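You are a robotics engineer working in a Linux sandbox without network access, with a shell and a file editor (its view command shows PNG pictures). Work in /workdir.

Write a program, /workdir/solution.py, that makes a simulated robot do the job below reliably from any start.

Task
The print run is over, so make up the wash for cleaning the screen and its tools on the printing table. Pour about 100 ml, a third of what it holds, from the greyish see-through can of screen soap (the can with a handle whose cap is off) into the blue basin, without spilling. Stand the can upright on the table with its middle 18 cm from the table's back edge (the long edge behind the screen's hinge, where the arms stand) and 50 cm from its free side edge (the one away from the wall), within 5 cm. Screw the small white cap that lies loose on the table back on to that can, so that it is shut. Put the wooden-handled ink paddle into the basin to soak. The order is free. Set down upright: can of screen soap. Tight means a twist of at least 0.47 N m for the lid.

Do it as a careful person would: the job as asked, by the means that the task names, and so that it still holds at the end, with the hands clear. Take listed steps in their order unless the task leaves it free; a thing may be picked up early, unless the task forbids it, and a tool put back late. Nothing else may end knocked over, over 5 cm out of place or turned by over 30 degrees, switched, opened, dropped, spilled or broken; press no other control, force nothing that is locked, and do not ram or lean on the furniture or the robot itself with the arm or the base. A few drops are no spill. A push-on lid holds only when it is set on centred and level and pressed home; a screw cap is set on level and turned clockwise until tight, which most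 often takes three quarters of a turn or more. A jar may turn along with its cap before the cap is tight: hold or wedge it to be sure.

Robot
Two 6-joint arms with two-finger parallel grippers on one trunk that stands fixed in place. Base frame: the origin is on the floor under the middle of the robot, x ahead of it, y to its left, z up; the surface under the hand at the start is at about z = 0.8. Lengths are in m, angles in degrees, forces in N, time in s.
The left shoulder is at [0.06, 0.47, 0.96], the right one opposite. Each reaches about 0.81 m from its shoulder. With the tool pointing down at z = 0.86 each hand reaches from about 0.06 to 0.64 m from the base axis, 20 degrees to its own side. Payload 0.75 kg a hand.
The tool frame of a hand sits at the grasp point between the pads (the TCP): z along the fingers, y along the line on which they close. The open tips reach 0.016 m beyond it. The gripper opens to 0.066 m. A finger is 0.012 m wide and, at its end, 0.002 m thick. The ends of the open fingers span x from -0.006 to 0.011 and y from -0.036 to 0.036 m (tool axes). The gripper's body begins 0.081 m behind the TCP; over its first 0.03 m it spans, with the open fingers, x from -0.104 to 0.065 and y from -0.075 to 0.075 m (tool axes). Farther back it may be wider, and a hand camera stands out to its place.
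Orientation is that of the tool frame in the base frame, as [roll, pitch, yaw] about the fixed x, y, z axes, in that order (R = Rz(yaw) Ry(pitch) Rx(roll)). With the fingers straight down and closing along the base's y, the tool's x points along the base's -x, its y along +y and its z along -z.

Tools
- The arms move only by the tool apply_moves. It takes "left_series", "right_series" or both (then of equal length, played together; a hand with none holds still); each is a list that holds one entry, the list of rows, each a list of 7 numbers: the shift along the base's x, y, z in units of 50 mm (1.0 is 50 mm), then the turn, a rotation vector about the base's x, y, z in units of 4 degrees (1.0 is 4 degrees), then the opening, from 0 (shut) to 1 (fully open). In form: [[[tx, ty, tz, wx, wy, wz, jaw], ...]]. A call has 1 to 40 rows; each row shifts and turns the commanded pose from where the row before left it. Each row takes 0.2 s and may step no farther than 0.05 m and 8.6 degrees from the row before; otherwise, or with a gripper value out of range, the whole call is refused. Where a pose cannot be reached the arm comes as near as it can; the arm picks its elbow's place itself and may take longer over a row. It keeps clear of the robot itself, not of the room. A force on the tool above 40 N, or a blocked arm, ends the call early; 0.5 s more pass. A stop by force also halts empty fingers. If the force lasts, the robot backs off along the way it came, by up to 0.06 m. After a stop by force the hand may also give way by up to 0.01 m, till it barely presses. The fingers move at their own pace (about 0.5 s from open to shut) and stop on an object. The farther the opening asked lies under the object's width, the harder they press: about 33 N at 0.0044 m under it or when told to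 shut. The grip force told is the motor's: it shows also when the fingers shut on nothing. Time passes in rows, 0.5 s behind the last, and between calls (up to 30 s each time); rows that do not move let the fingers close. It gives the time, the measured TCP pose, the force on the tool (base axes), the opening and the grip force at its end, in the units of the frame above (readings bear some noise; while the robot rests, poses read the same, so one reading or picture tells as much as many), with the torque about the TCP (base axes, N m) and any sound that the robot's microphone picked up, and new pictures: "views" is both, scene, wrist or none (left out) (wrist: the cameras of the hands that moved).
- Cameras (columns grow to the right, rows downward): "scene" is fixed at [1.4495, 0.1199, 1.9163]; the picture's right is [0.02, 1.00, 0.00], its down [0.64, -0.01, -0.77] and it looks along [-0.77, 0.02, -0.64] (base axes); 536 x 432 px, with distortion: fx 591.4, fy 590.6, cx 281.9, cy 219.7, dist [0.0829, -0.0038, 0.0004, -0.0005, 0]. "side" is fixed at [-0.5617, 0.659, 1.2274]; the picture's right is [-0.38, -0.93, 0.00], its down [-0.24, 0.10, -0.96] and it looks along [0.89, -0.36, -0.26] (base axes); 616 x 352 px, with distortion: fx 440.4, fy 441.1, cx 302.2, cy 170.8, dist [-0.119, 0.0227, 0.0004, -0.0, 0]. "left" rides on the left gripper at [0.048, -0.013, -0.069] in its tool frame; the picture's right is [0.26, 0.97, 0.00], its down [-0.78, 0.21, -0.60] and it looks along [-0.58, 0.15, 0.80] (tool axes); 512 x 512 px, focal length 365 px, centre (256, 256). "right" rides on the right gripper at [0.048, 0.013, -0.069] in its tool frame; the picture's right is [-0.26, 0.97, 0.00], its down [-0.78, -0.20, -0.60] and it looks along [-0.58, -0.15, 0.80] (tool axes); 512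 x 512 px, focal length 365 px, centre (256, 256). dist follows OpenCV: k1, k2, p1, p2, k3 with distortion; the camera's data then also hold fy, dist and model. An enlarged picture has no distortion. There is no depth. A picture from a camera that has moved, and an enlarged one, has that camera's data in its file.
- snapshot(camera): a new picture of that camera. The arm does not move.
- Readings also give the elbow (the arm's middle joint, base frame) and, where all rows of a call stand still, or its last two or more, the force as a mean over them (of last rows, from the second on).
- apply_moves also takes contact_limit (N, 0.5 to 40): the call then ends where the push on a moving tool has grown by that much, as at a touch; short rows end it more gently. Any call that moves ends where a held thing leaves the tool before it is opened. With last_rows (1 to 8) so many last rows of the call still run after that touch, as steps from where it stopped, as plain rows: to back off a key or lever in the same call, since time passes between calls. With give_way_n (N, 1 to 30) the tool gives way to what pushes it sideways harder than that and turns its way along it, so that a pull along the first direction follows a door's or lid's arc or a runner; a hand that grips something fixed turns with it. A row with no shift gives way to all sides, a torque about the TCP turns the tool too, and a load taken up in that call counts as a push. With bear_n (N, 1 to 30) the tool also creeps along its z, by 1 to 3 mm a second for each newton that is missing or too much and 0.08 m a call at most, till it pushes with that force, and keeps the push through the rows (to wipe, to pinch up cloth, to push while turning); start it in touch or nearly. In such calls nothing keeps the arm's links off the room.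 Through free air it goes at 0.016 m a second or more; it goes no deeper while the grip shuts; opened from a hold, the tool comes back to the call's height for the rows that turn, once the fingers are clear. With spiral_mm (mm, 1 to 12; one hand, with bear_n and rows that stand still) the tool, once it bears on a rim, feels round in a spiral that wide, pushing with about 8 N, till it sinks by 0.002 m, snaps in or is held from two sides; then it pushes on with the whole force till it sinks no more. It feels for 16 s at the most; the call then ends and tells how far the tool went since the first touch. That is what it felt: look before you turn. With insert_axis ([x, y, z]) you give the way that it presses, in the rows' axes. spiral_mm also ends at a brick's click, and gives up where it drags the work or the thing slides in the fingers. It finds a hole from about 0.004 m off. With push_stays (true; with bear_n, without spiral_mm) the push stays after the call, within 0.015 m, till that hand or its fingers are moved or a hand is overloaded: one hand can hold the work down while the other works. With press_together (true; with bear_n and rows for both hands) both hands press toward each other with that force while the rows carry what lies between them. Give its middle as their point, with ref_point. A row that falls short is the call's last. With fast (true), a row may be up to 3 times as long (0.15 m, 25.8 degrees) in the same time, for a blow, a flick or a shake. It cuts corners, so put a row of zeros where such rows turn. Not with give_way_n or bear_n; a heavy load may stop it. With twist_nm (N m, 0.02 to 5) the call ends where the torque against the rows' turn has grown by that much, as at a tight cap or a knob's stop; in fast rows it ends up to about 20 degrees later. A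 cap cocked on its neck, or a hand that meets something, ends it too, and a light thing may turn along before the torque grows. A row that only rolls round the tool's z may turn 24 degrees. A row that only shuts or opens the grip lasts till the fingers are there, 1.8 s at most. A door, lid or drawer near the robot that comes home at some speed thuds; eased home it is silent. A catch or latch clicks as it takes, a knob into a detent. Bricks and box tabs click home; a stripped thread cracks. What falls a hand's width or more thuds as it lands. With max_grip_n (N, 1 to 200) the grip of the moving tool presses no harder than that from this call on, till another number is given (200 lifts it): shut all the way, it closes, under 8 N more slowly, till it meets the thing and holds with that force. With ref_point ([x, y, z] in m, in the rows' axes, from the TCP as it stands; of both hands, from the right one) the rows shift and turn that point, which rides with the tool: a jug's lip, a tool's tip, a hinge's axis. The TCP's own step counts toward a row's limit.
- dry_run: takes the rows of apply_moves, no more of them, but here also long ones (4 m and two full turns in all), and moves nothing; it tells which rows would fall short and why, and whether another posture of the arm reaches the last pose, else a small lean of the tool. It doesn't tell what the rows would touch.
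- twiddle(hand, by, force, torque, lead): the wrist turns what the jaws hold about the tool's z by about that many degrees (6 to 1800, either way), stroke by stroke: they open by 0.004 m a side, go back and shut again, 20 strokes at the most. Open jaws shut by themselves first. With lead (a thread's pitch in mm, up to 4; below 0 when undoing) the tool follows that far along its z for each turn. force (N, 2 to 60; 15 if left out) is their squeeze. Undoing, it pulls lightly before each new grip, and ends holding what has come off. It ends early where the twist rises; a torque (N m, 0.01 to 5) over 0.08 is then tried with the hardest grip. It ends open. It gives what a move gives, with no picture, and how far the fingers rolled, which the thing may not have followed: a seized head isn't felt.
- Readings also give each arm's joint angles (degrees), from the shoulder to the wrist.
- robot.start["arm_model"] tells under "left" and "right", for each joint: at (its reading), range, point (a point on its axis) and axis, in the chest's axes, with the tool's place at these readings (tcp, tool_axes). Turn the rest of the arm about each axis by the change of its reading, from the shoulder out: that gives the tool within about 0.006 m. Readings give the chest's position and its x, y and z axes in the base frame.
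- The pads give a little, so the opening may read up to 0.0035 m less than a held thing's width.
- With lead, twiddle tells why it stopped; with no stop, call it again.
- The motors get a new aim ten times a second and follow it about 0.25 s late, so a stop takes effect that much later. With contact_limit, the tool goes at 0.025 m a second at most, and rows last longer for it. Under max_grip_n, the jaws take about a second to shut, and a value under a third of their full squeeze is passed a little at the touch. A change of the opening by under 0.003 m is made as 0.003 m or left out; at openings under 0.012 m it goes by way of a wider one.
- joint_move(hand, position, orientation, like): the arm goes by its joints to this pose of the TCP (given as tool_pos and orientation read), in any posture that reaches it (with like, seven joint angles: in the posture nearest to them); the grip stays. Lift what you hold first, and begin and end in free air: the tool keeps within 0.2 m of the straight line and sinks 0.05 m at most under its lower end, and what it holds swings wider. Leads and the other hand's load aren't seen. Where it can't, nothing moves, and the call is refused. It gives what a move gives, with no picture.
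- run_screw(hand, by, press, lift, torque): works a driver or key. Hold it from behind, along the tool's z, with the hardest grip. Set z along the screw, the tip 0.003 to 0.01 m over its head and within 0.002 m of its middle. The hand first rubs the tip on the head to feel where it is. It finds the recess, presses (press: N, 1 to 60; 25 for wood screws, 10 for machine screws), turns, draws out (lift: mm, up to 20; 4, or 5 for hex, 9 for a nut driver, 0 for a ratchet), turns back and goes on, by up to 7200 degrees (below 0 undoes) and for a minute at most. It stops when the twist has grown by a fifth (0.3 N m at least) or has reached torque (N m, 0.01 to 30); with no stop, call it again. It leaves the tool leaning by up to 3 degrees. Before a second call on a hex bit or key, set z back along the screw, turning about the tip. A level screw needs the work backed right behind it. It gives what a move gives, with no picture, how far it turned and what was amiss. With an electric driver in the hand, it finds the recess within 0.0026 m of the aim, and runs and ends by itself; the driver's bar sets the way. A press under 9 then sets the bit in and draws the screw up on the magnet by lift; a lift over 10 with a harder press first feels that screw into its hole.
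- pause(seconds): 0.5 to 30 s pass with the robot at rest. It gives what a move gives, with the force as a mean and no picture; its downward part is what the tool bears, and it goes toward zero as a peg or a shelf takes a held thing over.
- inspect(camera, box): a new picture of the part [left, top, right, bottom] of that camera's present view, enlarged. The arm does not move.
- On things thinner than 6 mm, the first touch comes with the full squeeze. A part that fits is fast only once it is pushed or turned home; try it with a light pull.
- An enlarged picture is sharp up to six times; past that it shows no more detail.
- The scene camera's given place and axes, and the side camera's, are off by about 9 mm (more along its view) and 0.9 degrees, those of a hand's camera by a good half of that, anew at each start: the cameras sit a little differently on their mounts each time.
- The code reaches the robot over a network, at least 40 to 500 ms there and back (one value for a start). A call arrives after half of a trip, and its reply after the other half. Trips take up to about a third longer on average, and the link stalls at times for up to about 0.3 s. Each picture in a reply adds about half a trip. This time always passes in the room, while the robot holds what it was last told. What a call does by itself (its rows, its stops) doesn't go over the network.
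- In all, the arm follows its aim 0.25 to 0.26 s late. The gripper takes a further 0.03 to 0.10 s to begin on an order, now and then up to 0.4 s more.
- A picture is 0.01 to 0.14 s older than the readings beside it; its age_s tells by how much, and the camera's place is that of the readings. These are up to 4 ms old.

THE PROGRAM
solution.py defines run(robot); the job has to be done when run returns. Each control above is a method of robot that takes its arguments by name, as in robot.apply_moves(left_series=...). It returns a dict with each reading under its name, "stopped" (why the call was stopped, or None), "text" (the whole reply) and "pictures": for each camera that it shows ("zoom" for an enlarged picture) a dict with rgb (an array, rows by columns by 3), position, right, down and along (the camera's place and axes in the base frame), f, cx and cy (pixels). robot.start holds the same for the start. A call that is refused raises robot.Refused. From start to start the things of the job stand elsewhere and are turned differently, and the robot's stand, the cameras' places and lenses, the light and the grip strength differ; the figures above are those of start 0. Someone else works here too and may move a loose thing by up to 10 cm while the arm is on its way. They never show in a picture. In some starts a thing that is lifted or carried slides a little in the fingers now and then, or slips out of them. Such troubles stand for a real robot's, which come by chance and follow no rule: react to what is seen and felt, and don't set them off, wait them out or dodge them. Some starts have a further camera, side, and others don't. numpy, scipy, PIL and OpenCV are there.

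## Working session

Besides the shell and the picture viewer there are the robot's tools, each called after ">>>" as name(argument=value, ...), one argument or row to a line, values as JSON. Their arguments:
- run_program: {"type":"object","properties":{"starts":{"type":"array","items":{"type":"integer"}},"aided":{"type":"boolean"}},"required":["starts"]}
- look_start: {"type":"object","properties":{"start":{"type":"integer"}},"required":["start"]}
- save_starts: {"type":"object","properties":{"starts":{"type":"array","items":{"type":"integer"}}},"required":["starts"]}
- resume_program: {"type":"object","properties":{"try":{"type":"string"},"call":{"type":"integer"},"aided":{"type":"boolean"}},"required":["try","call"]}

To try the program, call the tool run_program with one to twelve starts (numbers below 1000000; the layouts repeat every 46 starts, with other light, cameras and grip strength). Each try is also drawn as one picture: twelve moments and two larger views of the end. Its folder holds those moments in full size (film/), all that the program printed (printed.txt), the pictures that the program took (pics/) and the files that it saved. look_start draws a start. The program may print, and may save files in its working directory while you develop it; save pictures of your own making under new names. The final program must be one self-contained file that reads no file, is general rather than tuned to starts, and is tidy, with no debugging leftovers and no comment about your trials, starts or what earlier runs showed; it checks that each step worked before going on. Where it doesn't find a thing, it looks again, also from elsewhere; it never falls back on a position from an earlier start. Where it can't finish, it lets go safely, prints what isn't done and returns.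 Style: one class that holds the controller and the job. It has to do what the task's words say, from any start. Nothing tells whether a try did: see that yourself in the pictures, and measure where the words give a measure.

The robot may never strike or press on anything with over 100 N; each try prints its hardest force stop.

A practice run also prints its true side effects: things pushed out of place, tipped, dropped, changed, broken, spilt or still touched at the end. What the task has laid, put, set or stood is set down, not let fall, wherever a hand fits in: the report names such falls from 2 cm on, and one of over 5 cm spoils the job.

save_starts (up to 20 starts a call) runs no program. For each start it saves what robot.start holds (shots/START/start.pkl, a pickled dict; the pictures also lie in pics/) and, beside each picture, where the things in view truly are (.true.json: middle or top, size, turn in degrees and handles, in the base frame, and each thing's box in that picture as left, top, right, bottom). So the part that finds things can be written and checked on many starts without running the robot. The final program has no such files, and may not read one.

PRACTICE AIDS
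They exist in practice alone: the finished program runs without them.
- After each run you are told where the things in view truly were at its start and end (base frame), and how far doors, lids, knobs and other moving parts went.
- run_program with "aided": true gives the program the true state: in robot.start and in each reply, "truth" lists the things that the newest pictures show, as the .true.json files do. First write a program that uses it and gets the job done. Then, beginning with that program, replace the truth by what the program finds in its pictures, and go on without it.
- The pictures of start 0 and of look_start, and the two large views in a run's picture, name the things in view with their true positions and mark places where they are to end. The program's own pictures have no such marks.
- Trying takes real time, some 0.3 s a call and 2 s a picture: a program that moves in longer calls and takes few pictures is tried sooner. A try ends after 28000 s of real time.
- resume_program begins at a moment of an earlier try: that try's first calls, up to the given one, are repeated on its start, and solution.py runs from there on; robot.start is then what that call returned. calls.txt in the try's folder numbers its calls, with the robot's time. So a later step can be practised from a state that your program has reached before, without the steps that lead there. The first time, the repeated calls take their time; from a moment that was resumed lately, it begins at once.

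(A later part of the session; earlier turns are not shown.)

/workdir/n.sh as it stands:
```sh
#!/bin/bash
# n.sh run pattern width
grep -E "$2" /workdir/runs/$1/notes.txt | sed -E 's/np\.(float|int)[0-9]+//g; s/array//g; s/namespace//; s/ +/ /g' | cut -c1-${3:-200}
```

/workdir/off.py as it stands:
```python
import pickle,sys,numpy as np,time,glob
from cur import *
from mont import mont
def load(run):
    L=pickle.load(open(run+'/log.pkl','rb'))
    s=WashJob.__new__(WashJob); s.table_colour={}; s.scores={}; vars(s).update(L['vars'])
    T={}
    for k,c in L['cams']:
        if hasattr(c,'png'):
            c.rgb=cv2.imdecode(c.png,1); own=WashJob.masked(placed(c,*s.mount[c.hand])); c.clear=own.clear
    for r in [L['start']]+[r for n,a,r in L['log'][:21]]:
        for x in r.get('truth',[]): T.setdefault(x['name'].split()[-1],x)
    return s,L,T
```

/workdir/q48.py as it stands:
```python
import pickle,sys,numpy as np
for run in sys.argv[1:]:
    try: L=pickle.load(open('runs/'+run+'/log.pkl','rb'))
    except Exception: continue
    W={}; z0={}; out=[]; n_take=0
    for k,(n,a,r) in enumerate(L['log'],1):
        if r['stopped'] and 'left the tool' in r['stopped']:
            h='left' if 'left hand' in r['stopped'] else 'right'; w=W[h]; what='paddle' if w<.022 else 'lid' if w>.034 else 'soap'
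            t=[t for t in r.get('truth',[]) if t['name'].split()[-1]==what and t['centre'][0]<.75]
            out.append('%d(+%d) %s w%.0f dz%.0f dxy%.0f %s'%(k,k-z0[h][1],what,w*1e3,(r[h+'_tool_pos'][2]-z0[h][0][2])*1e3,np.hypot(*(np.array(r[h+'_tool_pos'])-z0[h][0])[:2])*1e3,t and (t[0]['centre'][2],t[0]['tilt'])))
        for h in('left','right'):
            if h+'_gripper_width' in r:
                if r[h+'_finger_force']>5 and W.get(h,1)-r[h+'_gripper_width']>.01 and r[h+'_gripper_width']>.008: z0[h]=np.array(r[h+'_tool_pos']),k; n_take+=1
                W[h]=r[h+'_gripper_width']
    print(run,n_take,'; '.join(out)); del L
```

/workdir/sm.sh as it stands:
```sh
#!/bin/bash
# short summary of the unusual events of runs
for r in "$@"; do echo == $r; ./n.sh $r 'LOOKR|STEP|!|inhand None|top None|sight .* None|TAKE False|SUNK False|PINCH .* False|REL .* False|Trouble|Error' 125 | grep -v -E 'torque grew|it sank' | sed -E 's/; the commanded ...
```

```bash
cd /workdir && ./sm.sh $(cd runs; ls -d 035_*) && python3 q48.py $(cd runs; ls -d 035_*) && for r in runs/035_*; do echo $r $(grep -h 'twist' $r/notes.txt | grep -v '!' | sed 's/.*twist//'); done
```

```text
== 035_start1046
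0 STEP survey;22 STEP pour;87 STEP soak_paddle;110 STEP cap_can;238 STEP stand_can;
== 035_start104729
0 STEP survey;21 STEP pour;133 STEP soak_paddle;161 STEP cap_can;318 STEP stand_can;
== 035_start20011
0 STEP survey;22 STEP pour;107 STEP soak_paddle;159 STEP cap_can;288 None ["right hand out of reach: row 1 (row 1: the arm can't take th;295 STEP stand_can;
== 035_start220461
0 STEP survey;22 STEP pour;51 stopped in row 8 (left hand): the held thing left the tool;123 STEP soak_paddle;169 STEP cap_can;286 STEP stand_can;
== 035_start31337
0 STEP survey;21 STEP pour;86 STEP soak_paddle;114 STEP cap_can;284 None ["right hand out of reach: row 1 (row 1: the arm can't take th;291 STEP stand_can;
== 035_start350987
0 STEP survey;22 STEP pour;35 stopped in row 7 (left hand): the held thing left the tool;104 STEP soak_paddle;130 STEP cap_can;168 stopped in row 5 (left hand): the held thing left the tool;172 LOOKROUND;268 STEP stand_can;
== 035_start47002
0 STEP survey;21 STEP pour;137 STEP soak_paddle;149 stopped in row 5 (right hand): the held thing left the tool;153 LOOKROUND;230 STEP cap_can;298 stopped in row 4 (left hand): the held thing left the tool;300 LOOKROUND;338 stopped in row 3 (right hand): the held thing left the tool;342 LOOKROUND;449 STEP stand_can;
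== 035_start481516
0 STEP survey;22 STEP pour;89 STEP soak_paddle;118 STEP cap_can; raise RuntimeError("the cap is on, but does not get tight");RuntimeError: the cap is on, but does not get tight;290 STEP look_round;290 LOOKROUND;311 STEP cap_can;311 LOOKROUND;331 LOOKROUND; raise RuntimeError(f"the {name} is not to be found");RuntimeError: the cap is not to be found;351 STEP stand_can;
== 035_start58123
0 STEP survey;22 STEP pour;126 STEP soak_paddle;154 STEP cap_can;310 STEP stand_can;
== 035_start623452
0 STEP survey;21 STEP pour;90 STEP soak_paddle;119 STEP cap_can;270 STEP stand_can;
== 035_start69540
0 STEP survey;22 STEP pour;89 STEP soak_paddle;96 PINCH paddle False left p [0.3116 0.0884 1.0275];96 LOOKROUND;170 STEP cap_can;202 stopped in row 5 (left hand): the held thing left the tool;205 LOOKROUND;325 STEP stand_can;
== 035_start777001
0 STEP survey;22 STEP pour;115 STEP soak_paddle;141 STEP cap_can;290 STEP stand_can;
035_start1046 9 
035_start104729 12 
035_start20011 11 
035_start220461 12 51(+2) soap w30 dz78 dxy5 []
035_start31337 11 
035_start350987 10 35(+2) soap w30 dz77 dxy5 []; 168(+5) soap w31 dz62 dxy225 []
035_start47002 15 149(+1) soap w30 dz28 dxy2 []; 298(+4) soap w32 dz55 dxy50 []; 338(+2) soap w31 dz59 dxy3 []
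035_start481516 13 
035_start58123 13 
035_start623452 10 
035_start69540 11 202(+1) soap w30 dz31 dxy2 []
035_start777001 11 
runs/035_start1046 0.8773
runs/035_start104729 0.9144
runs/035_start20011 0.9123
runs/035_start220461 0.8294
runs/035_start31337 0.8055
runs/035_start350987 0.8484
runs/035_start47002 0.8248
runs/035_start481516 0.1021
runs/035_start58123 0.828
runs/035_start623452 0.9644
runs/035_start69540 0.8559
runs/035_start777001 0.9228
```

```bash
cd /workdir && awk -F'[][ ]' '$2>=180 && $2<=292' runs/035_start481516/notes.txt | cut -c1-260; cat q46.py; cat q33.py
```

```text
[180 291] letgo right p [ 0.3491 -0.1146  0.9584] lag [-1.1  0.2 10.2] [0.1 1.9 0. ] F [8.7, 6.7, 15.6] T [-0.54, 0.44, 0.21] w 0.033 29.1 q [ 43  19  86  21  71 -86]
[184 296] look right 231 [-1.7 -6.3 -2.7] [-1.1  2.9 -2.3]
[184 296] top [ 0.347  -0.116   0.9583] 0.7 yaw 445 9 {}
[184 296] MOVE None
[184 296] MOVE None
[187 305] look left 376 [6.5 3.9 9.7] [-2.1  6.5  1.2]
[189 307] look left 369 [ 6.7  4.1 10. ] [-2.1  6.5  1.2]
[189 307] top [ 0.347  -0.1222  0.958 ] 0.72 yaw 443 9 {}
[192 311] look left 267 [ 9.1  3.2 11. ] [-2.2  6.3  1.8]
[192 311] top [ 0.3466 -0.1223  0.9597] 0.88 yaw 443 9 {}
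[196 317]  right p [ 0.2711 -0.4488  1.1247] lag [1.1 1.2 4.7] [0.9 0.3 0.1] F [5.3, 1.3, 0.9] T [0.08, -0.14, 0.03] w 0.066 0.0 q [  6 -28 103   2 102   4]
[196 317]  left p [ 0.3539 -0.0689  0.9354] lag [-2.2  4.9 -4.8] [1.9 0.5 0.4] F [-5.0, 8.2, 2.8] T [0.15, 0.01, -0.11] w 0.0162 31.6 q [ -49   37   90 -101   46  -50]
[198 319] look right 266 [-3.3 -3.  -2.2] [-0.6  2.5 -3.4]
[198 319] sight cap namespace(place=array([ 0.3876, -0.3388,  0.8   ]), yaw=0) 0.8794 2
[200 322] look right 161 [-3.2 -3.2 -2. ] [-0.7  2.5 -3.7]
[200 322] sight cap namespace(place=array([ 0.3876, -0.3388,  0.8   ]), yaw=0) 0.8534 2
[202 323] look right 115 [-3.  -3.5 -1.8] [-0.9  2.4 -3.8]
[202 323] tint 0.1205
[202 323] tint 0.1211
[207 330] PINCH cap True right p [ 0.3901 -0.3397  0.8162] lag [-4.1 -1.   3.9] [ 0.6  0.3 -0.1] F [7.8, 3.3, 3.9] T [-0.29, 0.63, 0.06] w 0.0363 30.5 q [ 22  16 119   0  42  18]
[212 339] look right 159 [-1.3 -7.6 -3. ] [-1.7  2.8 -3.1]
[212 339] inhand [0.0016 0.0002 0.0018] [0.0025 0.0005 0.0005] 0.8068
[212 339] top [ 0.3488 -0.1199  0.9615] 0.73 yaw 439 9 {}
[214 341] look right 197 [-0.7 -8.3 -2.8] [-1.7  2.8 -3.3]
[220 346] look right 191 [-0.7 -7.8 -3.1] [-1.9  2.7 -3.3]
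[222 350] look right 201 [-0.8 -8.1 -3.1] [-1.8  2.9 -3.3]
[222 350]  right p [ 0.3487 -0.1203  0.9728] lag [0. 0. 0.] [0. 0. 0.] F [-1.5, -0.3, 4.2] T [-0.25, 0.09, 0.02] w 0.0363 31.1 q [ 51  18  81  -1  76 138]
[222 350]  left p [ 0.354  -0.0703  0.9351] lag [-2.1  3.5 -5.1] [1.7 0.5 0.3] F [-0.7, 1.9, 3.4] T [0.11, -0.02, 0.06] w 0.0162 30.9 q [ -49   37   89 -101   46  -49]
[222 350] CHECKPOINT seated 222
[266 467]   ! apply_moves stopped in row 38 (right hand): the torque grew by the amount asked; the commanded pose is now the measured one ['stopped in row 38 (right hand): the torque grew by the amount asked; the commanded pose is now the measured one']
[272 475] twist 0.1021
[283 508]  right p [ 0.3476 -0.1201  0.9751] lag [ 0.9  0.2 -3.8] [-2.5  0.2  0.7] F [-0.1, -2.4, -3.4] T [0.1, 0.0, 0.02] w 0.0389 31.2 q [ 52  17  83  -2  74 160]
[283 508]  left p [ 0.3573 -0.0683  0.935 ] lag [ 1.2  5.5 -5.2] [1.6 0.5 0.5] F [0.7, 0.7, 0.5] T [0.01, -0.07, -0.18] w 0.0162 31.2 q [ -49   37   89 -101   46  -49]
[283 508] letgo right p [ 0.3476 -0.1201  0.9751] lag [ 0.9  0.2 -3.8] [-2.5  0.2  0.7] F [-0.1, -2.4, -3.4] T [0.1, 0.0, 0.02] w 0.0389 31.2 q [ 52  17  83  -2  74 160]
[290 518] look right 370 [-1.4 -8.  -4. ] [-1.6  2.9 -3. ]
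[290 518] top [ 0.3502 -0.1148  0.9738] 0.79 yaw 441 9 {}
[290 518] FAILED Traceback (most recent call last):
[290 518] STEP look_round
[290 518] CHECKPOINT look_round 290
[290 518] LOOKROUND
import pickle,sys,numpy as np
from cur import *
run,a,b=sys.argv[1],int(sys.argv[2]),int(sys.argv[3])
L=pickle.load(open('runs/'+run+'/log.pkl','rb'))
for k,(n,ar,r) in enumerate(L['log'],1):
    if a<=k<=b:
        o=[k,n[:5]]
        for h in SIDE:
            if h+'_series' in ar:
                rows=np.array(ar[h+'_series'][0]); o+=[h[0],len(rows),np.round(rows[:,:3].sum(0)*50).astype(int).tolist(),'p',np.round(r[h+'_tool_pos'],3).tolist(),'F',np.round(r[h+'_ft_force']).astype(int).tolist(),'w',r[h+'_gripper_width'],'q',np.round(np.delete(r[h+'_joint angles'],2)).astype(int).tolist()]
        if r['stopped']: o.append(r['stopped'][:70])
        for t in r.get('truth',[]):
            if t['name'].split()[-1] in sys.argv[4:] and t['centre'][0]<0.75: o+=[t['name'].split()[-1],np.round(t['centre'],3).tolist(),t.get('yaw'),t.get('tilt')]
        print(*o)
from off import *
ims=[];lab=[]
for a in sys.argv[1:]:
    run,k=a.split(':'); s,L,T=load('runs/'+run); C=dict(L['cams'])
    for kk in k.split(','):
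        ims.append(cv2.cvtColor(C[int(kk)].rgb,cv2.COLOR_RGB2BGR)); lab.append(run[-7:]+':'+kk)
    del L,C,s
mont(ims,'v/a.png',min(len(ims),3),512,lab)
```

```bash
cd /workdir && cat > q55.py <<'E'
import pickle,sys,numpy as np
run,a,b=sys.argv[1],int(sys.argv[2]),int(sys.argv[3])
L=pickle.load(open('runs/'+run+'/log.pkl','rb'))
for k,(n,ar,r) in enumerate(L['log'],1):
    if a<=k<=b and 'right_series' in ar:
        rows=np.array(ar['right_series'][0])
        print(k,len(rows),np.round(rows[:,:3].sum(0)*50,1).tolist(),round(rows[:,5].sum()*4),'p',np.round(np.array(r['right_tool_pos'])*1e3,1).tolist(),'o',r['right_orientation'][:2],'F',np.round(r['right_ft_force']).astype(int).tolist(),'Tz',r['right_ft_torque'][2],'w',r['right_gripper_width'],'q6',r['right_joint angles'][6],[x for x in ar if x!='right_series'],(r['stopped'] or '')[:30],[l[:150] for l in r['text'].split('\n') if 'sank' in l or 'touch' in l])
E
python3 q55.py 035_start481516 212 284; python3 q33.py 035_start481516:212,214,220,222,290
```

```text
213 5 [-1.1, 27.3, -36.2] 0 p [350.4, -115.5, 992.5] o [177.1, -1.9] F [1, -1, 5] Tz -0.03 w 0.0363 q6 137.6 []  []
215 2 [-0.9, 1.8, -4.0] 0 p [349.7, -113.2, 988.8] o [177.5, -2.1] F [2, 0, 7] Tz 0.05 w 0.0363 q6 138.1 []  []
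216 2 [-0.3, -0.1, -1.0] 0 p [349.3, -113.8, 985.5] o [177.6, -2.0] F [1, 2, 6] Tz 0.0 w 0.0363 q6 138.1 []  []
217 2 [-0.0, 0.4, 1.6] 0 p [348.2, -113.4, 985.4] o [177.5, -1.9] F [-5, -5, 1] Tz -0.03 w 0.0363 q6 138.1 []  []
218 2 [0.9, 0.1, 1.7] 0 p [348.3, -113.4, 985.4] o [177.4, -1.9] F [-2, -2, 3] Tz -0.04 w 0.0363 q6 137.8 []  []
219 2 [0.8, 0.1, 1.7] 0 p [348.6, -113.5, 985.4] o [177.4, -1.8] F [-9, -11, -6] Tz -0.02 w 0.0363 q6 138.2 []  []
221 14 [0.0, 0.0, 0.0] 0 p [349.5, -112.2, 975.9] o [176.9, -2.3] F [-2, 0, 4] Tz 0.02 w 0.0363 q6 138.1 ['bear_n', 'insert_axis']  []
223 4 [-0.6, 0.2, -0.2] -22 p [348.8, -113.0, 973.4] o [178.0, -3.1] F [3, 3, 6] Tz 0.01 w 0.0363 q6 160.0 ['twist_nm']  []
224 3 [0.0, 0.0, 3.0] 0 p [348.0, -113.0, 974.1] o [178.0, -2.8] F [-5, -7, -2] Tz -0.03 w 0.066 q6 160.2 []  []
225 2 [0.0, 0.0, 27.0] 0 p [348.6, -112.6, 995.2] o [178.3, -2.2] F [-7, -8, -7] Tz -0.02 w 0.066 q6 160.1 []  []
226 40 [-0.8, 1.0, 0.0] 312 p [349.0, -110.1, 996.0] o [179.9, -2.7] F [8, 9, 3] Tz -0.01 w 0.066 q6 -151.4 []  []
227 2 [0.1, -0.2, -0.0] 8 p [348.4, -110.0, 995.2] o [179.7, -2.6] F [7, 7, 2] Tz -0.03 w 0.066 q6 -159.5 []  []
228 3 [-0.2, -1.1, -20.3] 0 p [347.9, -111.1, 970.6] o [-179.8, -3.0] F [11, 16, 2] Tz -0.02 w 0.066 q6 -159.7 []  []
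229 2 [0.3, -0.0, 3.4] 0 p [348.7, -110.8, 971.3] o [-179.7, -3.6] F [11, 16, 2] Tz -0.04 w 0.066 q6 -159.7 []  []
230 2 [-0.4, -0.3, 2.9] 0 p [348.5, -111.8, 973.4] o [-179.8, -3.6] F [6, 9, -4] Tz -0.02 w 0.066 q6 -159.7 []  []
231 2 [-0.2, 0.5, 1.2] 0 p [348.0, -112.3, 973.5] o [-179.8, -3.4] F [1, 2, -7] Tz 0.0 w 0.066 q6 -159.7 []  []
232 2 [0.2, 0.9, 1.1] 0 p [348.0, -112.4, 975.0] o [-179.8, -3.6] F [6, 8, -3] Tz 0.0 w 0.066 q6 -159.7 []  []
233 4 [0.0, 0.0, 0.0] 0 p [348.3, -112.1, 977.2] o [-179.7, -4.0] F [10, 11, 1] Tz 0.0 w 0.0363 q6 -159.6 []  []
234 40 [2.7, -0.2, -1.8] -235 p [352.7, -112.0, 985.9] o [175.1, 1.6] F [11, 12, 10] Tz 0.08 w 0.0363 q6 75.6 ['twist_nm']  []
235 14 [-2.0, -0.5, -0.9] -82 p [352.5, -113.0, 985.7] o [177.1, -4.7] F [12, 10, 10] Tz 0.03 w 0.0363 q6 159.0 ['twist_nm']  []
236 3 [0.0, 0.0, 3.0] 0 p [350.0, -111.9, 984.2] o [177.5, -4.7] F [4, 5, 1] Tz 0.09 w 0.066 q6 159.2 []  []
237 2 [0.0, 0.0, 27.0] 0 p [349.0, -111.5, 1003.8] o [177.8, -3.9] F [-2, -4, -9] Tz 0.04 w 0.066 q6 159.3 []  []
238 40 [-0.7, 0.8, 0.0] 317 p [348.6, -110.0, 1011.2] o [-179.4, -4.8] F [4, 7, 0] Tz 0.0 w 0.066 q6 -159.5 []  []
239 1 [0.0, 0.0, 0.0] 0 p [348.6, -110.0, 1011.3] o [-179.4, -4.8] F [3, 4, -1] Tz -0.03 w 0.066 q6 -159.7 []  []
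240 4 [-0.4, -1.1, -36.4] 0 p [347.5, -113.0, 981.9] o [-179.3, -4.7] F [3, 6, 7] Tz -0.01 w 0.066 q6 -159.9 []  []
241 2 [0.6, 1.5, -5.6] 0 p [347.4, -112.8, 976.7] o [-179.5, -4.2] F [-9, -11, -3] Tz 0.02 w 0.066 q6 -159.9 []  []
242 2 [0.7, 1.3, -1.4] 0 p [348.1, -112.1, 974.8] o [-179.7, -3.5] F [-11, -14, -6] Tz 0.01 w 0.066 q6 -159.9 []  []
243 4 [0.0, 0.0, 0.0] 0 p [348.3, -111.9, 975.0] o [-179.7, -3.5] F [-8, -10, 0] Tz 0.01 w 0.0366 q6 -159.9 []  []
244 40 [2.7, -0.3, -1.8] -236 p [352.4, -111.6, 974.4] o [177.6, 1.1] F [7, 9, 13] Tz 0.11 w 0.0366 q6 76.0 ['twist_nm']  []
245 14 [-2.0, -0.5, -0.8] -83 p [351.1, -111.8, 974.6] o [178.1, -2.9] F [3, 4, 12] Tz 0.09 w 0.0366 q6 159.6 ['twist_nm']  []
246 3 [0.0, 0.0, 3.0] 0 p [351.0, -111.3, 974.4] o [178.2, -3.0] F [1, 0, 3] Tz -0.05 w 0.066 q6 159.7 []  []
247 2 [0.0, 0.0, 27.0] 0 p [349.4, -110.5, 993.8] o [178.5, -2.2] F [-4, -6, -7] Tz 0.02 w 0.066 q6 159.8 []  []
248 40 [-0.7, 0.8, -0.0] 319 p [349.2, -108.7, 996.9] o [179.9, -2.7] F [8, 11, 5] Tz -0.03 w 0.066 q6 -159.3 []  []
249 1 [0.0, 0.0, 0.0] 0 p [349.2, -108.8, 996.8] o [179.9, -2.7] F [5, 8, 6] Tz -0.04 w 0.066 q6 -159.5 []  []
250 3 [-1.0, -2.3, -21.9] 0 p [348.1, -113.0, 967.7] o [-180.0, -2.7] F [12, 16, 2] Tz 0.0 w 0.066 q6 -159.7 []  []
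251 2 [0.1, 1.5, 5.8] 0 p [348.8, -112.2, 970.7] o [-179.7, -3.5] F [8, 11, 0] Tz 0.01 w 0.066 q6 -159.7 []  []
252 2 [-0.5, 0.9, 3.4] 0 p [348.6, -111.8, 972.1] o [-179.7, -3.5] F [0, 0, -9] Tz 0.07 w 0.066 q6 -159.7 []  []
253 2 [-0.3, 0.5, 2.2] 0 p [347.5, -110.3, 974.3] o [-179.6, -3.7] F [1, 1, -8] Tz 0.02 w 0.066 q6 -159.4 []  []
254 4 [0.0, 0.0, 0.0] 0 p [348.6, -111.6, 975.7] o [-179.9, -3.7] F [0, -3, -2] Tz 0.01 w 0.0366 q6 -159.3 []  []
255 40 [2.7, -0.3, -1.8] -235 p [352.1, -109.8, 984.9] o [175.3, 1.5] F [8, 8, 5] Tz 0.01 w 0.0366 q6 76.3 ['twist_nm']  []
256 14 [-2.0, -0.5, -0.9] -82 p [350.1, -109.4, 984.7] o [177.3, -4.8] F [10, 12, 7] Tz 0.03 w 0.0366 q6 159.4 ['twist_nm']  []
257 3 [0.0, 0.0, 3.0] 0 p [348.4, -110.5, 985.3] o [177.4, -4.3] F [-3, -3, -5] Tz 0.01 w 0.0653 q6 160.1 []  []
258 2 [0.0, 0.0, 27.0] 0 p [348.9, -110.1, 1006.7] o [177.5, -3.8] F [-2, -4, -8] Tz -0.01 w 0.0653 q6 160.1 []  []
259 40 [-0.8, 1.0, 0.0] 310 p [347.9, -108.1, 1012.4] o [-179.0, -4.7] F [3, 4, 1] Tz -0.04 w 0.0653 q6 -151.3 []  []
260 2 [0.1, -0.2, -0.0] 8 p [347.6, -108.0, 1012.4] o [-179.6, -4.8] F [8, 10, 4] Tz -0.03 w 0.0653 q6 -159.3 []  []
261 4 [0.6, -3.1, -37.5] 0 p [347.2, -110.3, 981.7] o [-179.2, -5.0] F [-1, 1, 3] Tz 0.01 w 0.0653 q6 -160.0 []  []
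262 2 [0.8, -0.7, -5.4] 0 p [346.9, -112.6, 977.3] o [-179.5, -3.9] F [-8, -10, -3] Tz 0.02 w 0.0653 q6 -159.9 []  []
263 2 [1.1, 1.2, -1.9] 0 p [348.4, -113.0, 973.8] o [-179.8, -3.6] F [-12, -14, -4] Tz -0.03 w 0.0653 q6 -159.5 []  []
264 2 [-0.1, 1.5, 0.9] 0 p [348.7, -111.6, 975.2] o [-179.6, -3.7] F [-11, -14, -6] Tz 0.0 w 0.0653 q6 -159.9 []  []
265 4 [0.0, 0.0, 0.0] 0 p [348.7, -110.1, 975.6] o [-179.7, -3.6] F [1, 1, 6] Tz -0.03 w 0.0386 q6 -159.9 []  []
266 40 [2.7, -0.3, -1.8] -236 p [353.1, -112.5, 974.7] o [178.0, 1.6] F [-4, -5, -3] Tz -0.15 w 0.0386 q6 54.2 ['twist_nm'] stopped in row 38 (right hand) []
267 4 [-0.0, -0.2, -0.0] -7 p [353.0, -112.6, 974.9] o [177.9, 1.5] F [-4, -3, -2] Tz 0.11 w 0.0386 q6 59.5 []  []
268 4 [-0.1, -0.2, -0.0] -7 p [352.6, -112.8, 975.7] o [177.8, 1.3] F [-8, -10, -4] Tz 0.07 w 0.0386 q6 66.9 []  []
269 4 [-0.1, -0.2, -0.0] -7 p [352.4, -112.8, 975.9] o [177.7, 1.1] F [-9, -10, -5] Tz 0.02 w 0.0386 q6 74.4 []  []
270 4 [-0.1, -0.2, -0.0] -7 p [352.1, -112.2, 975.9] o [177.7, 0.9] F [-6, -8, -3] Tz 0.0 w 0.0386 q6 81.3 []  []
271 4 [-0.1, -0.1, -0.0] -7 p [351.9, -112.3, 976.3] o [177.7, 0.7] F [-11, -13, -5] Tz 0.06 w 0.0386 q6 88.1 []  []
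272 4 [-0.1, -0.1, -0.0] -7 p [351.9, -112.2, 976.5] o [177.6, 0.4] F [-5, -4, -1] Tz 0.02 w 0.0386 q6 95.4 []  []
273 11 [-1.7, -0.1, -0.6] -65 p [348.8, -110.3, 978.7] o [178.4, -1.4] F [-10, -11, -5] Tz 0.07 w 0.0386 q6 160.2 ['twist_nm']  []
274 3 [0.0, 0.0, 3.0] 0 p [349.6, -112.3, 978.6] o [178.3, -0.7] F [-6, -7, -2] Tz 0.02 w 0.0653 q6 160.7 []  []
275 2 [0.0, 0.0, 27.0] 0 p [350.2, -112.1, 1000.5] o [178.5, -0.2] F [-7, -9, -7] Tz 0.03 w 0.0653 q6 160.7 []  []
276 40 [-0.8, 1.0, 0.0] 313 p [351.7, -111.7, 1007.6] o [179.5, -0.6] F [2, 2, 4] Tz -0.03 w 0.0653 q6 -152.1 []  []
277 2 [0.1, -0.2, -0.0] 8 p [351.3, -111.5, 1005.3] o [179.4, -0.5] F [4, 5, 4] Tz -0.05 w 0.0653 q6 -160.0 []  []
278 4 [-3.1, 0.4, -30.4] 0 p [348.5, -112.1, 963.8] o [179.7, -2.3] F [13, 16, 3] Tz -0.01 w 0.0653 q6 -159.6 []  []
279 2 [-0.2, 0.8, 8.9] 0 p [348.4, -111.4, 972.2] o [-179.9, -3.4] F [9, 11, -1] Tz 0.02 w 0.0653 q6 -159.1 []  []
280 2 [-0.1, 0.2, 2.2] 0 p [348.2, -110.8, 974.2] o [-179.8, -3.8] F [11, 13, 1] Tz -0.05 w 0.0653 q6 -159.2 []  []
281 4 [0.0, 0.0, 0.0] 0 p [347.8, -110.6, 974.7] o [-179.7, -3.9] F [5, 6, 0] Tz 0.01 w 0.0389 q6 -159.1 []  []
282 40 [2.7, -0.3, -1.8] -234 p [354.8, -113.6, 976.0] o [174.3, 2.7] F [13, 10, 4] Tz 0.03 w 0.0389 q6 76.5 ['twist_nm']  []
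283 14 [-2.0, -0.5, -0.9] -82 p [348.4, -112.0, 978.2] o [176.6, -4.5] F [0, -2, -3] Tz 0.02 w 0.0389 q6 159.8 ['twist_nm']  []
284 4 [0.0, 0.0, 0.0] 0 p [348.5, -111.8, 978.6] o [176.6, -4.6] F [-3, -5, -5] Tz -0.02 w 0.066 q6 160.1 []  []
```

View /workdir/v/a.png

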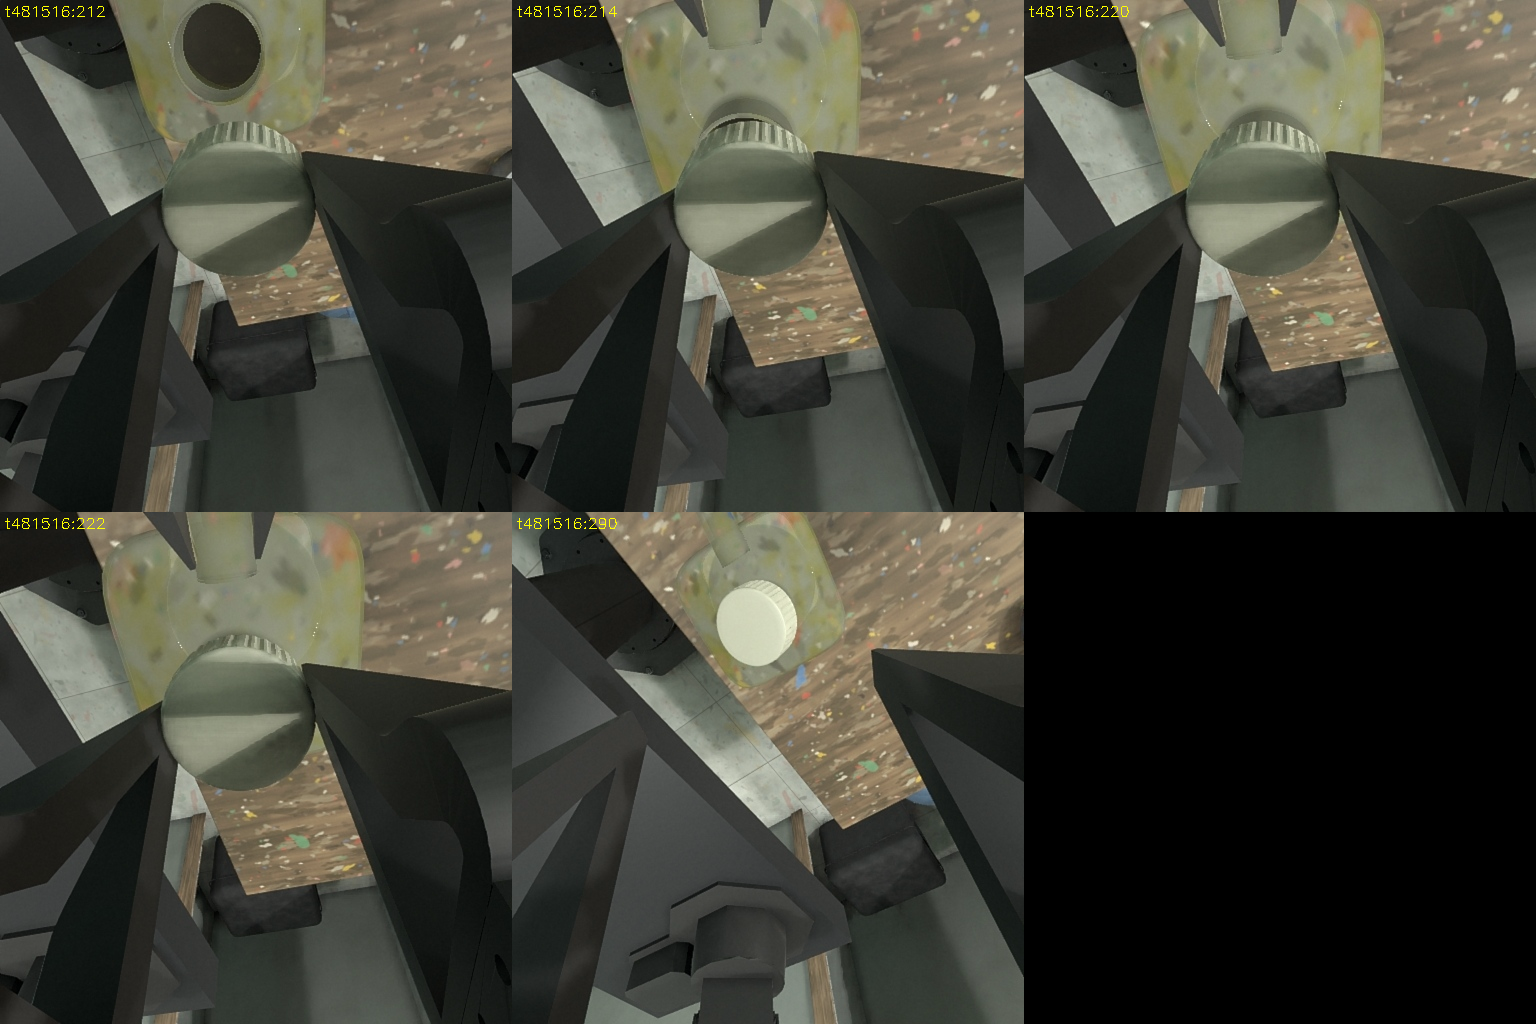

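```bash
cd /workdir && cat > q56.py <<'E'
import pickle,sys,numpy as np,glob
for run in sys.argv[1:]:
    try: L=pickle.load(open('runs/'+run+'/log.pkl','rb'))
    except Exception: continue
    log=L['log']; k0=[k for k,(n,a,r) in enumerate(log) if 'bear_n' in a]
    if not k0: continue
    k0=k0[-1]; z0=log[k0][2]['right_tool_pos'][2]; out=[]; last=log[k0][2]; open_=False
    for n,a,r in log[k0+1:]:
        if 'twist_nm' in a:
            by=r['right_joint angles'][6]-last['right_joint angles'][6]
            if open_: out[-1][0]+=by; out[-1][2]=(r['right_tool_pos'][2]-z0)*1e3; out[-1][3]=r['right_ft_force'][2]; out[-1][4]='S' if r['stopped'] else ''
            else: out.append([by,(last['right_tool_pos'][2]-z0)*1e3,(r['right_tool_pos'][2]-z0)*1e3,r['right_ft_force'][2],'S' if r['stopped'] else '',last['right_gripper_width']*1e3])
            open_=True
        elif n=='apply_moves': open_=False
        if 'right_tool_pos' in r: last=r
    print(run[-10:],'%4d'%sum(o[0] for o in out),' | '.join('%d z%.0f>%.0f F%.0f%s w%.1f'%tuple(o) for o in out)); del L
E
python3 q56.py $(cd runs; ls -d 03[1-5]_*); grep -ln 'bear_n' e*.py src_bak_*/*.py; grep -n 'bear_n' e*.py | cut -c1-220
```

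```text
_start1001  251 17 z0>-0 F15 w36.2 | 233 z-2>-2 F0S w36.4
_start1002  275 18 z0>-0 F4 w36.3 | 257 z-1>-4 F5S w35.9
_start1003  251 46 z0>-0 F11 w36.3 | 205 z0>2 F-4S w36.6
_start1004  254 37 z0>-0 F13 w36.0 | 216 z-2>-4 F0S w36.2
_start1005  251 20 z0>-0 F8 w36.4 | 231 z-1>-2 F-2S w36.0
_start1006  252 26 z0>-0 F7 w35.9 | 226 z-0>-1 F-6S w36.7
_start1007  258 258 z-2>-5 F4S w36.4
_start1008  254 30 z0>-1 F5 w36.5 | 224 z-2>-2 F0S w35.7
_start1010  253 35 z0>-0 F16 w36.3 | 218 z-2>-1 F-5S w36.1
_start1011  253 27 z0>0 F1 w36.4 | 226 z-1>-2 F4S w35.9
_start1012  253 22 z0>-0 F10 w36.7 | 231 z-3>-2 F-6S w35.9
_start1009  252 46 z0>-1 F-2 w36.3 | 206 z-3>-3 F4S w36.1
_start1013  255 81 z0>-1 F17 w36.5 | 173 z-4>-1 F-3S w35.7
_start1014  252 31 z0>-0 F13 w36.6 | 220 z-2>-3 F0S w35.9
_start1015  252 33 z0>-0 F-2 w36.5 | 218 z-2>-3 F3S w35.7
_start1016  254 22 z0>-0 F9 w36.4 | 232 z-1>-2 F-1S w35.7
_start1017  253 30 z0>-2 F6 w36.3 | 223 z-1>-3 F-0S w35.9
_start1018  253 24 z0>-1 F19 w36.1 | 229 z-2>-0 F-5S w36.3
_start1019  251 15 z0>-0 F9 w36.5 | 235 z-2>-4 F-0S w35.7
_start1020  254 20 z0>-0 F10 w35.7 | 233 z-2>-4 F2S w36.4
_start1021  253 42 z0>0 F11 w36.2 | 211 z-2>-0 F-1S w36.0
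_start1055  255 48 z0>-0 F-2 w36.3 | 206 z-2>-3 F3S w36.0
_start1101  253 47 z0>-1 F12 w36.0 | 205 z0>2 F-5S w36.6
_start1022  253 20 z0>-1 F16 w36.4 | 232 z1>-1 F5S w35.8
_start1023  252 22 z0>-0 F12 w36.5 | 230 z-2>-0 F4S w35.8
_start1024  254 23 z0>-0 F16 w36.3 | 230 z-2>-2 F-0S w35.7
_start1025  252 19 z0>-0 F7 w36.6 | 233 z-0>-2 F-1S w36.1
_start1026  829 318 z-0>8 F7 w36.4 | 318 z-1>-4 F10 w37.6 | 192 z-2>2 F3S w36.4
_start1027  254 22 z0>-0 F6 w35.8 | 232 z-3>-4 F-1S w36.5
_start1028  253 20 z0>-0 F12 w36.4 | 233 z-1>-1 F0S w35.9
_start1029  279 21 z0>0 F2 w36.2 | 257 z-2>-3 F-2S w36.2
_start1030  253 20 z0>-0 F13 w36.3 | 232 z-0>-2 F3S w35.7
_start1031  252 19 z0>-0 F18 w35.9 | 232 z0>-0 F1S w36.5
_start1032  252 22 z0>-0 F2 w35.9 | 229 z2>0 F-0S w36.6
_start1033  254 25 z0>-1 F12 w35.7 | 229 z0>-1 F1S w36.4
_start1034  252 19 z0>-0 F9 w36.4 | 233 z-1>1 F4S w36.0
_start1035  253 44 z0>-0 F-1 w35.9 | 208 z-1>-2 F2S w36.3
_start1036  254 77 z0>-1 F7 w36.4 | 177 z-1>-2 F-0S w36.0
_start1037  256 24 z0>-0 F19 w36.5 | 232 z0>-1 F1S w36.1
_start1038  252 23 z0>-0 F10 w36.3 | 229 z-1>-2 F-3S w35.9
_start1039  252 19 z0>-0 F5 w36.5 | 233 z-1>-1 F5S w35.7
_start1040  254 28 z0>-1 F5 w36.4 | 226 z2>1 F3S w35.7
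_start1041  252 24 z0>-0 F17 w35.8 | 228 z-1>-1 F-4S w36.5
_start1042  251 21 z0>0 F-2 w36.4 | 230 z-1>-2 F-3S w35.9
_start1043  255 36 z0>-0 F3 w36.2 | 218 z-0>-2 F1S w36.7
_start1044  250 46 z0>-0 F13 w36.0 | 203 z-1>2 F-4S w36.5
_start1045  253 24 z0>-0 F2 w36.5 | 229 z-1>-3 F0S w35.8
_start1046  253 20 z0>-0 F4 w36.4 | 233 z-1>-0 F-4S w36.0
tart104729  272 17 z0>1 F-0 w36.1 | 255 z-2>-5 F3S w35.7
start20011  253 81 z0>-1 F2 w36.6 | 172 z-0>-2 F7S w36.2
tart220461  254 22 z0>-0 F14 w35.7 | 232 z-0>-2 F3S w36.5
start31337  253 24 z0>0 F-0 w36.4 | 228 z-1>0 F-2S w35.9
tart350987  252 20 z0>-0 F1 w36.0 | 232 z0>-2 F5S w36.2
start47002  253 20 z0>-0 F9 w36.0 | 232 z-0>-3 F-0S w36.5
tart481516 1576 21 z0>-2 F6 w36.3 | 318 z1>10 F10 w36.3 | 319 z-1>-1 F12 w36.6 | 318 z-0>9 F7 w36.6 | 214 z-0>-1 F-3S w38.6 | 64 z1>3 F-5 w38.6 | 318 z-1>2 F-3 w38.9
start58123  253 25 z0>-0 F7 w35.9 | 228 z-1>-2 F2S w36.3
tart623452  282 26 z0>0 F5 w35.8 | 256 z-1>-2 F-4S w36.6
start69540  249 24 z0>-0 F5 w36.4 | 225 z2>-0 F0S w36.4
tart777001  251 40 z0>-0 F2 w35.7 | 211 z-1>-1 F-0S w36.3
e11.py
e13.py
src_bak_a/b_6cap.py
src_bak_b/b_6cap.py
src_bak_c/b_6cap.py
src_bak_d/b_6cap.py
e11.py:18:    s.play(h,[],rest=10,bear_n=4,insert_axis=[0,0,-1],spiral_mm=4); s.look(h); rel('on'); inhand()
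e13.py:14:        s.play(h,[],rest=5,bear_n=push); s.st(h,'pushed')
e13.py:15:        ok=s.play(h,[(p,R@spin(6*(k+1))) for k in range(40)],bear_n=push,twist_nm=0.55); s.look(h); rel('turned')
```

```bash
cd /workdir && cat e13.py; grep -l 'pushed' runs/*/notes.txt | head; grep -n -E 'seated|REL' runs/033_start1026/notes.txt | cut -c1-100; ls runs/035_start481516; sed -n 220,224p runs/035_start481516/calls.txt | cut -c1-200; python3 q55.py 033_start1026 225 285 | cut -c1-170 | head -50
```

```text
def experiment(s):
    s.restore('016_start0','ready'); h='right'; s.aim[h]=s.reading(h)
    def rel(tag):
        ax,yaw=s.true_can(); l=s.T['lid']; s.note(tag,'lid-axis',np.round((np.array(l['centre'])-ax)*1e3,1),'lid yaw',l['yaw'],'tilt',l['tilt'],'can yaw',yaw,s.T['soap']['tilt'],ax,'rel',wrap(l['yaw']-yaw)); s.st(h)
    s.look(h)
    for push in(15,15,22,30):
        s.can.place=at_height(s.where(h)[0]+s.where(h)[1]@PINCH,0)
        s.jaw[h]=1.0; s.shift(h,0.02*UP,step=0.007,rest=1); rel('opened'); p,R=s.where(h); s.reach(h,(at_height(p,0.19),R),tries=2)
        p,R=s.aim[h]; back=-140-s.joints(h)[5]; n=int(abs(back)/20)+1
        s.play(h,[(p,R@spin(back*(k+1)/n)) for k in range(n)],rest=1)
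        c=s.look(h); top=find_circle(c,CAP_TOP,at_height(s.can.place,0.167),0.012,0.004); s.note(top,c.score); s.can.place=at_height(top,0)
        R=attitude(bearing(-s.where(h)[1][:,0])); s.reach(h,(at_height(top,0.169)-R@(PINCH*[1,1,0]),R)); s.look(h); rel('back')
        s.grip(h,0); p,R=s.aim[h]
        s.play(h,[],rest=5,bear_n=push); s.st(h,'pushed')
        ok=s.play(h,[(p,R@spin(6*(k+1))) for k in range(40)],bear_n=push,twist_nm=0.55); s.look(h); rel('turned')
150:[245 458] CHECKPOINT seated 245
calls.txt
ck_cap_can.pkl
ck_look_round.pkl
ck_pour.pkl
ck_seated.pkl
ck_soak_paddle.pkl
ck_stand_can.pkl
ck_survey.pkl
film
film.png
log.pkl
mem.txt
notes.txt
pics
printed.txt
solution.py
220 346.4 s snapshot
221 350.1 s apply_moves
222 350.2 s snapshot
223 351.9 s apply_moves
224 353.1 s apply_moves
226 13 [124.8, 107.9, -191.2] -75 p [393.6, -344.9, 926.2] o [178.6, 3.7] F [2, 0, 7] Tz -0.05 w 0.066 q6 93.2 []  []
228 5 [-2.3, 1.4, -51.6] 1 p [390.7, -343.0, 874.4] o [179.9, 3.1] F [2, 0, 6] Tz -0.03 w 0.066 q6 92.7 []  []
230 4 [0.2, 0.6, -39.8] 0 p [391.0, -342.5, 834.1] o [-179.4, 2.5] F [2, 2, 6] Tz 0.0 w 0.066 q6 91.6 []  []
232 2 [-0.3, 0.4, -15.0] 0 p [391.1, -341.9, 819.7] o [-179.8, 2.3] F [2, 2, 7] Tz 0.04 w 0.066 q6 91.7 []  []
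233 4 [0.0, 0.0, 0.0] 0 p [391.0, -341.9, 819.2] o [-179.9, 2.1] F [3, 0, 10] Tz -0.1 w 0.0364 q6 91.7 []  []
234 16 [0.0, 0.0, 218.5] 0 p [391.9, -341.6, 1023.3] o [-177.8, 2.4] F [2, 0, -8] Tz -0.03 w 0.0364 q6 90.1 []  []
235 7 [-52.5, 152.4, -8.6] -30 p [338.3, -190.8, 1025.2] o [179.3, 3.0] F [-11, -11, -6] Tz 0.07 w 0.0364 q6 143.3 []  []
236 2 [0.4, 2.1, 2.0] 0 p [338.4, -188.9, 1026.5] o [179.4, 2.8] F [-9, -9, -5] Tz 0.02 w 0.0364 q6 143.7 []  []
238 5 [12.8, 25.0, -36.7] -2 p [351.6, -163.1, 993.1] o [176.9, 1.8] F [-1, -1, 4] Tz 0.0 w 0.0364 q6 147.6 []  []
239 2 [-0.3, -0.6, -2.6] 0 p [351.6, -163.2, 990.6] o [177.0, 2.1] F [-3, -4, 2] Tz 0.03 w 0.0364 q6 147.7 []  []
241 2 [-0.4, -0.7, -3.4] 0 p [351.2, -163.4, 988.3] o [177.2, 2.4] F [0, 0, 5] Tz -0.04 w 0.0364 q6 147.7 []  []
242 2 [-0.1, -0.5, -1.6] 0 p [351.3, -164.5, 985.6] o [177.1, 2.7] F [2, 1, 5] Tz -0.05 w 0.0364 q6 147.7 []  []
244 14 [0.0, 0.0, 0.0] 0 p [350.7, -164.1, 972.4] o [177.0, 2.6] F [1, 1, 8] Tz -0.04 w 0.0364 q6 147.7 ['bear_n', 'insert_axis']  []
246 3 [0.0, 0.0, 3.0] 0 p [351.1, -164.4, 971.6] o [176.8, 2.8] F [0, -1, 1] Tz 0.01 w 0.066 q6 147.7 []  []
247 2 [0.0, 0.0, 27.0] 0 p [350.4, -165.3, 989.2] o [177.5, 3.9] F [-3, -5, -6] Tz -0.03 w 0.066 q6 147.8 []  []
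248 40 [-1.9, 1.3, -0.2] 307 p [349.6, -161.8, 992.2] o [175.1, 0.6] F [8, 10, 4] Tz -0.05 w 0.066 q6 -159.7 []  []
249 3 [-0.5, -0.8, -20.8] 0 p [349.0, -163.2, 968.7] o [176.1, -0.1] F [9, 13, 3] Tz -0.04 w 0.066 q6 -159.8 []  []
250 2 [0.1, 0.5, 2.2] 0 p [349.0, -163.1, 968.2] o [176.1, -0.1] F [12, 14, 1] Tz -0.05 w 0.066 q6 -160.1 []  []
251 2 [0.1, 0.4, 2.6] 0 p [348.1, -162.4, 968.9] o [176.5, -0.1] F [7, 9, -3] Tz -0.01 w 0.066 q6 -160.2 []  []
252 2 [0.8, -0.2, 2.0] 0 p [348.7, -162.9, 970.2] o [176.4, -0.4] F [5, 4, -6] Tz 0.06 w 0.066 q6 -159.9 []  []
253 4 [0.0, 0.0, 0.0] 0 p [349.0, -163.0, 972.2] o [176.3, -0.7] F [9, 10, 0] Tz -0.01 w 0.0364 q6 -159.9 []  []
254 40 [4.6, 0.1, -1.7] -236 p [356.0, -162.5, 980.5] o [179.9, 3.2] F [11, 11, 9] Tz 0.08 w 0.0364 q6 75.5 ['twist_nm']  []
255 14 [-3.2, -1.2, -0.9] -83 p [354.8, -165.7, 980.5] o [176.1, 0.3] F [11, 9, 7] Tz 0.1 w 0.0364 q6 158.9 ['twist_nm']  []
256 3 [0.0, 0.0, 3.0] 0 p [352.1, -165.1, 979.8] o [176.3, 0.4] F [3, 2, -2] Tz 0.04 w 0.066 q6 159.5 []  []
257 2 [0.0, 0.0, 27.0] 0 p [351.3, -165.2, 998.8] o [176.7, 1.4] F [0, -1, -8] Tz 0.02 w 0.066 q6 159.5 []  []
258 40 [-1.4, 1.2, -0.1] 319 p [350.0, -161.5, 1003.6] o [176.6, -1.4] F [10, 12, 4] Tz -0.03 w 0.066 q6 -159.6 []  []
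259 1 [0.0, 0.0, 0.0] 0 p [350.0, -161.6, 1003.5] o [176.6, -1.4] F [9, 12, 3] Tz -0.08 w 0.066 q6 -159.7 []  []
260 4 [-0.9, -1.0, -32.1] 0 p [348.4, -163.8, 980.5] o [176.9, -1.7] F [3, 4, 4] Tz 0.0 w 0.066 q6 -159.7 []  []
261 2 [0.5, 1.0, -7.3] 0 p [348.5, -163.8, 975.9] o [176.7, -1.1] F [-3, -4, 3] Tz -0.02 w 0.066 q6 -159.7 []  []
262 2 [0.4, 1.0, -3.6] 0 p [349.1, -164.2, 969.7] o [176.2, -0.4] F [-9, -11, -3] Tz 0.05 w 0.066 q6 -159.2 []  []
263 2 [-0.0, 1.3, 1.4] 0 p [348.6, -162.8, 971.2] o [176.1, -0.4] F [-10, -12, -4] Tz 0.05 w 0.066 q6 -159.1 []  []
264 4 [0.0, 0.0, 0.0] 0 p [350.0, -163.3, 971.8] o [176.1, -0.4] F [-4, -6, 1] Tz 0.01 w 0.0376 q6 -159.3 []  []
265 40 [4.6, 0.1, -1.8] -236 p [355.4, -162.2, 970.7] o [-178.2, 3.1] F [5, 3, 8] Tz 0.09 w 0.0375 q6 75.9 ['twist_nm']  []
266 14 [-3.2, -1.2, -0.8] -83 p [353.2, -162.9, 968.3] o [176.8, 2.4] F [10, 8, 10] Tz 0.01 w 0.0362 q6 159.1 ['twist_nm']  []
267 3 [0.0, 0.0, 3.0] 0 p [351.7, -162.1, 967.1] o [176.9, 2.4] F [1, 0, -1] Tz 0.06 w 0.066 q6 159.3 []  []
268 2 [0.0, 0.0, 27.0] 0 p [351.2, -162.6, 985.3] o [177.4, 3.5] F [-2, -1, -8] Tz 0.03 w 0.066 q6 159.2 []  []
269 40 [-1.4, 1.2, -0.1] 319 p [349.8, -158.8, 990.3] o [175.8, 0.7] F [8, 9, 1] Tz -0.02 w 0.066 q6 -159.2 []  []
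270 1 [0.0, 0.0, 0.0] 0 p [349.8, -158.9, 990.3] o [175.8, 0.7] F [5, 8, 0] Tz -0.04 w 0.066 q6 -159.3 []  []
271 3 [-0.7, -3.7, -18.9] 0 p [348.6, -163.9, 968.4] o [176.2, -0.1] F [12, 15, 1] Tz -0.02 w 0.066 q6 -159.8 []  []
272 2 [0.4, 1.0, 2.4] 0 p [348.6, -163.9, 968.6] o [176.2, -0.2] F [5, 5, -6] Tz 0.02 w 0.066 q6 -159.8 []  []
273 2 [0.4, 1.0, 2.2] 0 p [348.9, -163.7, 970.5] o [176.3, -0.5] F [6, 8, -2] Tz 0.01 w 0.066 q6 -159.4 []  []
274 4 [0.0, 0.0, 0.0] 0 p [348.3, -162.8, 970.9] o [176.5, -0.5] F [9, 10, 0] Tz 0.0 w 0.0364 q6 -159.3 []  []
275 40 [4.6, -0.0, -1.7] -236 p [354.2, -162.0, 974.9] o [-177.3, 1.4] F [5, 5, 3] Tz -0.22 w 0.0364 q6 33.0 ['twist_nm'] stopped in row 34 (right hand) []
276 4 [0.1, -0.3, 0.0] -7 p [353.4, -161.8, 974.8] o [-177.3, 1.6] F [0, -2, 0] Tz 0.54 w 0.0364 q6 36.8 []  []
277 4 [0.0, -0.3, 0.0] -7 p [352.6, -160.9, 974.7] o [-177.5, 1.8] F [1, 1, -1] Tz 0.73 w 0.0364 q6 43.5 []  []
278 4 [-0.0, -0.3, 0.0] -7 p [353.4, -161.8, 974.6] o [-177.5, 2.3] F [1, 0, -1] Tz 0.47 w 0.0362 q6 51.1 []  []
279 4 [-0.1, -0.3, 0.0] -7 p [352.9, -162.1, 974.6] o [-177.5, 2.6] F [-3, -3, -3] Tz 0.76 w 0.0357 q6 57.4 []  []
280 4 [-0.1, -0.3, 0.0] -7 p [352.3, -162.5, 973.8] o [-177.7, 2.9] F [2, 3, 1] Tz 0.83 w 0.0358 q6 64.2 []  []
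281 4 [0.0, 0.0, 0.0] 0 p [352.4, -162.7, 973.9] o [-177.9, 3.0] F [-1, -1, -2] Tz 0.04 w 0.0658 q6 67.2 []  []
282 5 [0.0, 0.0, 50.6] 0 p [353.8, -162.6, 1013.9] o [-176.6, 2.5] F [-1, 1, -7] Tz 0.01 w 0.0658 q6 66.8 []  []
```

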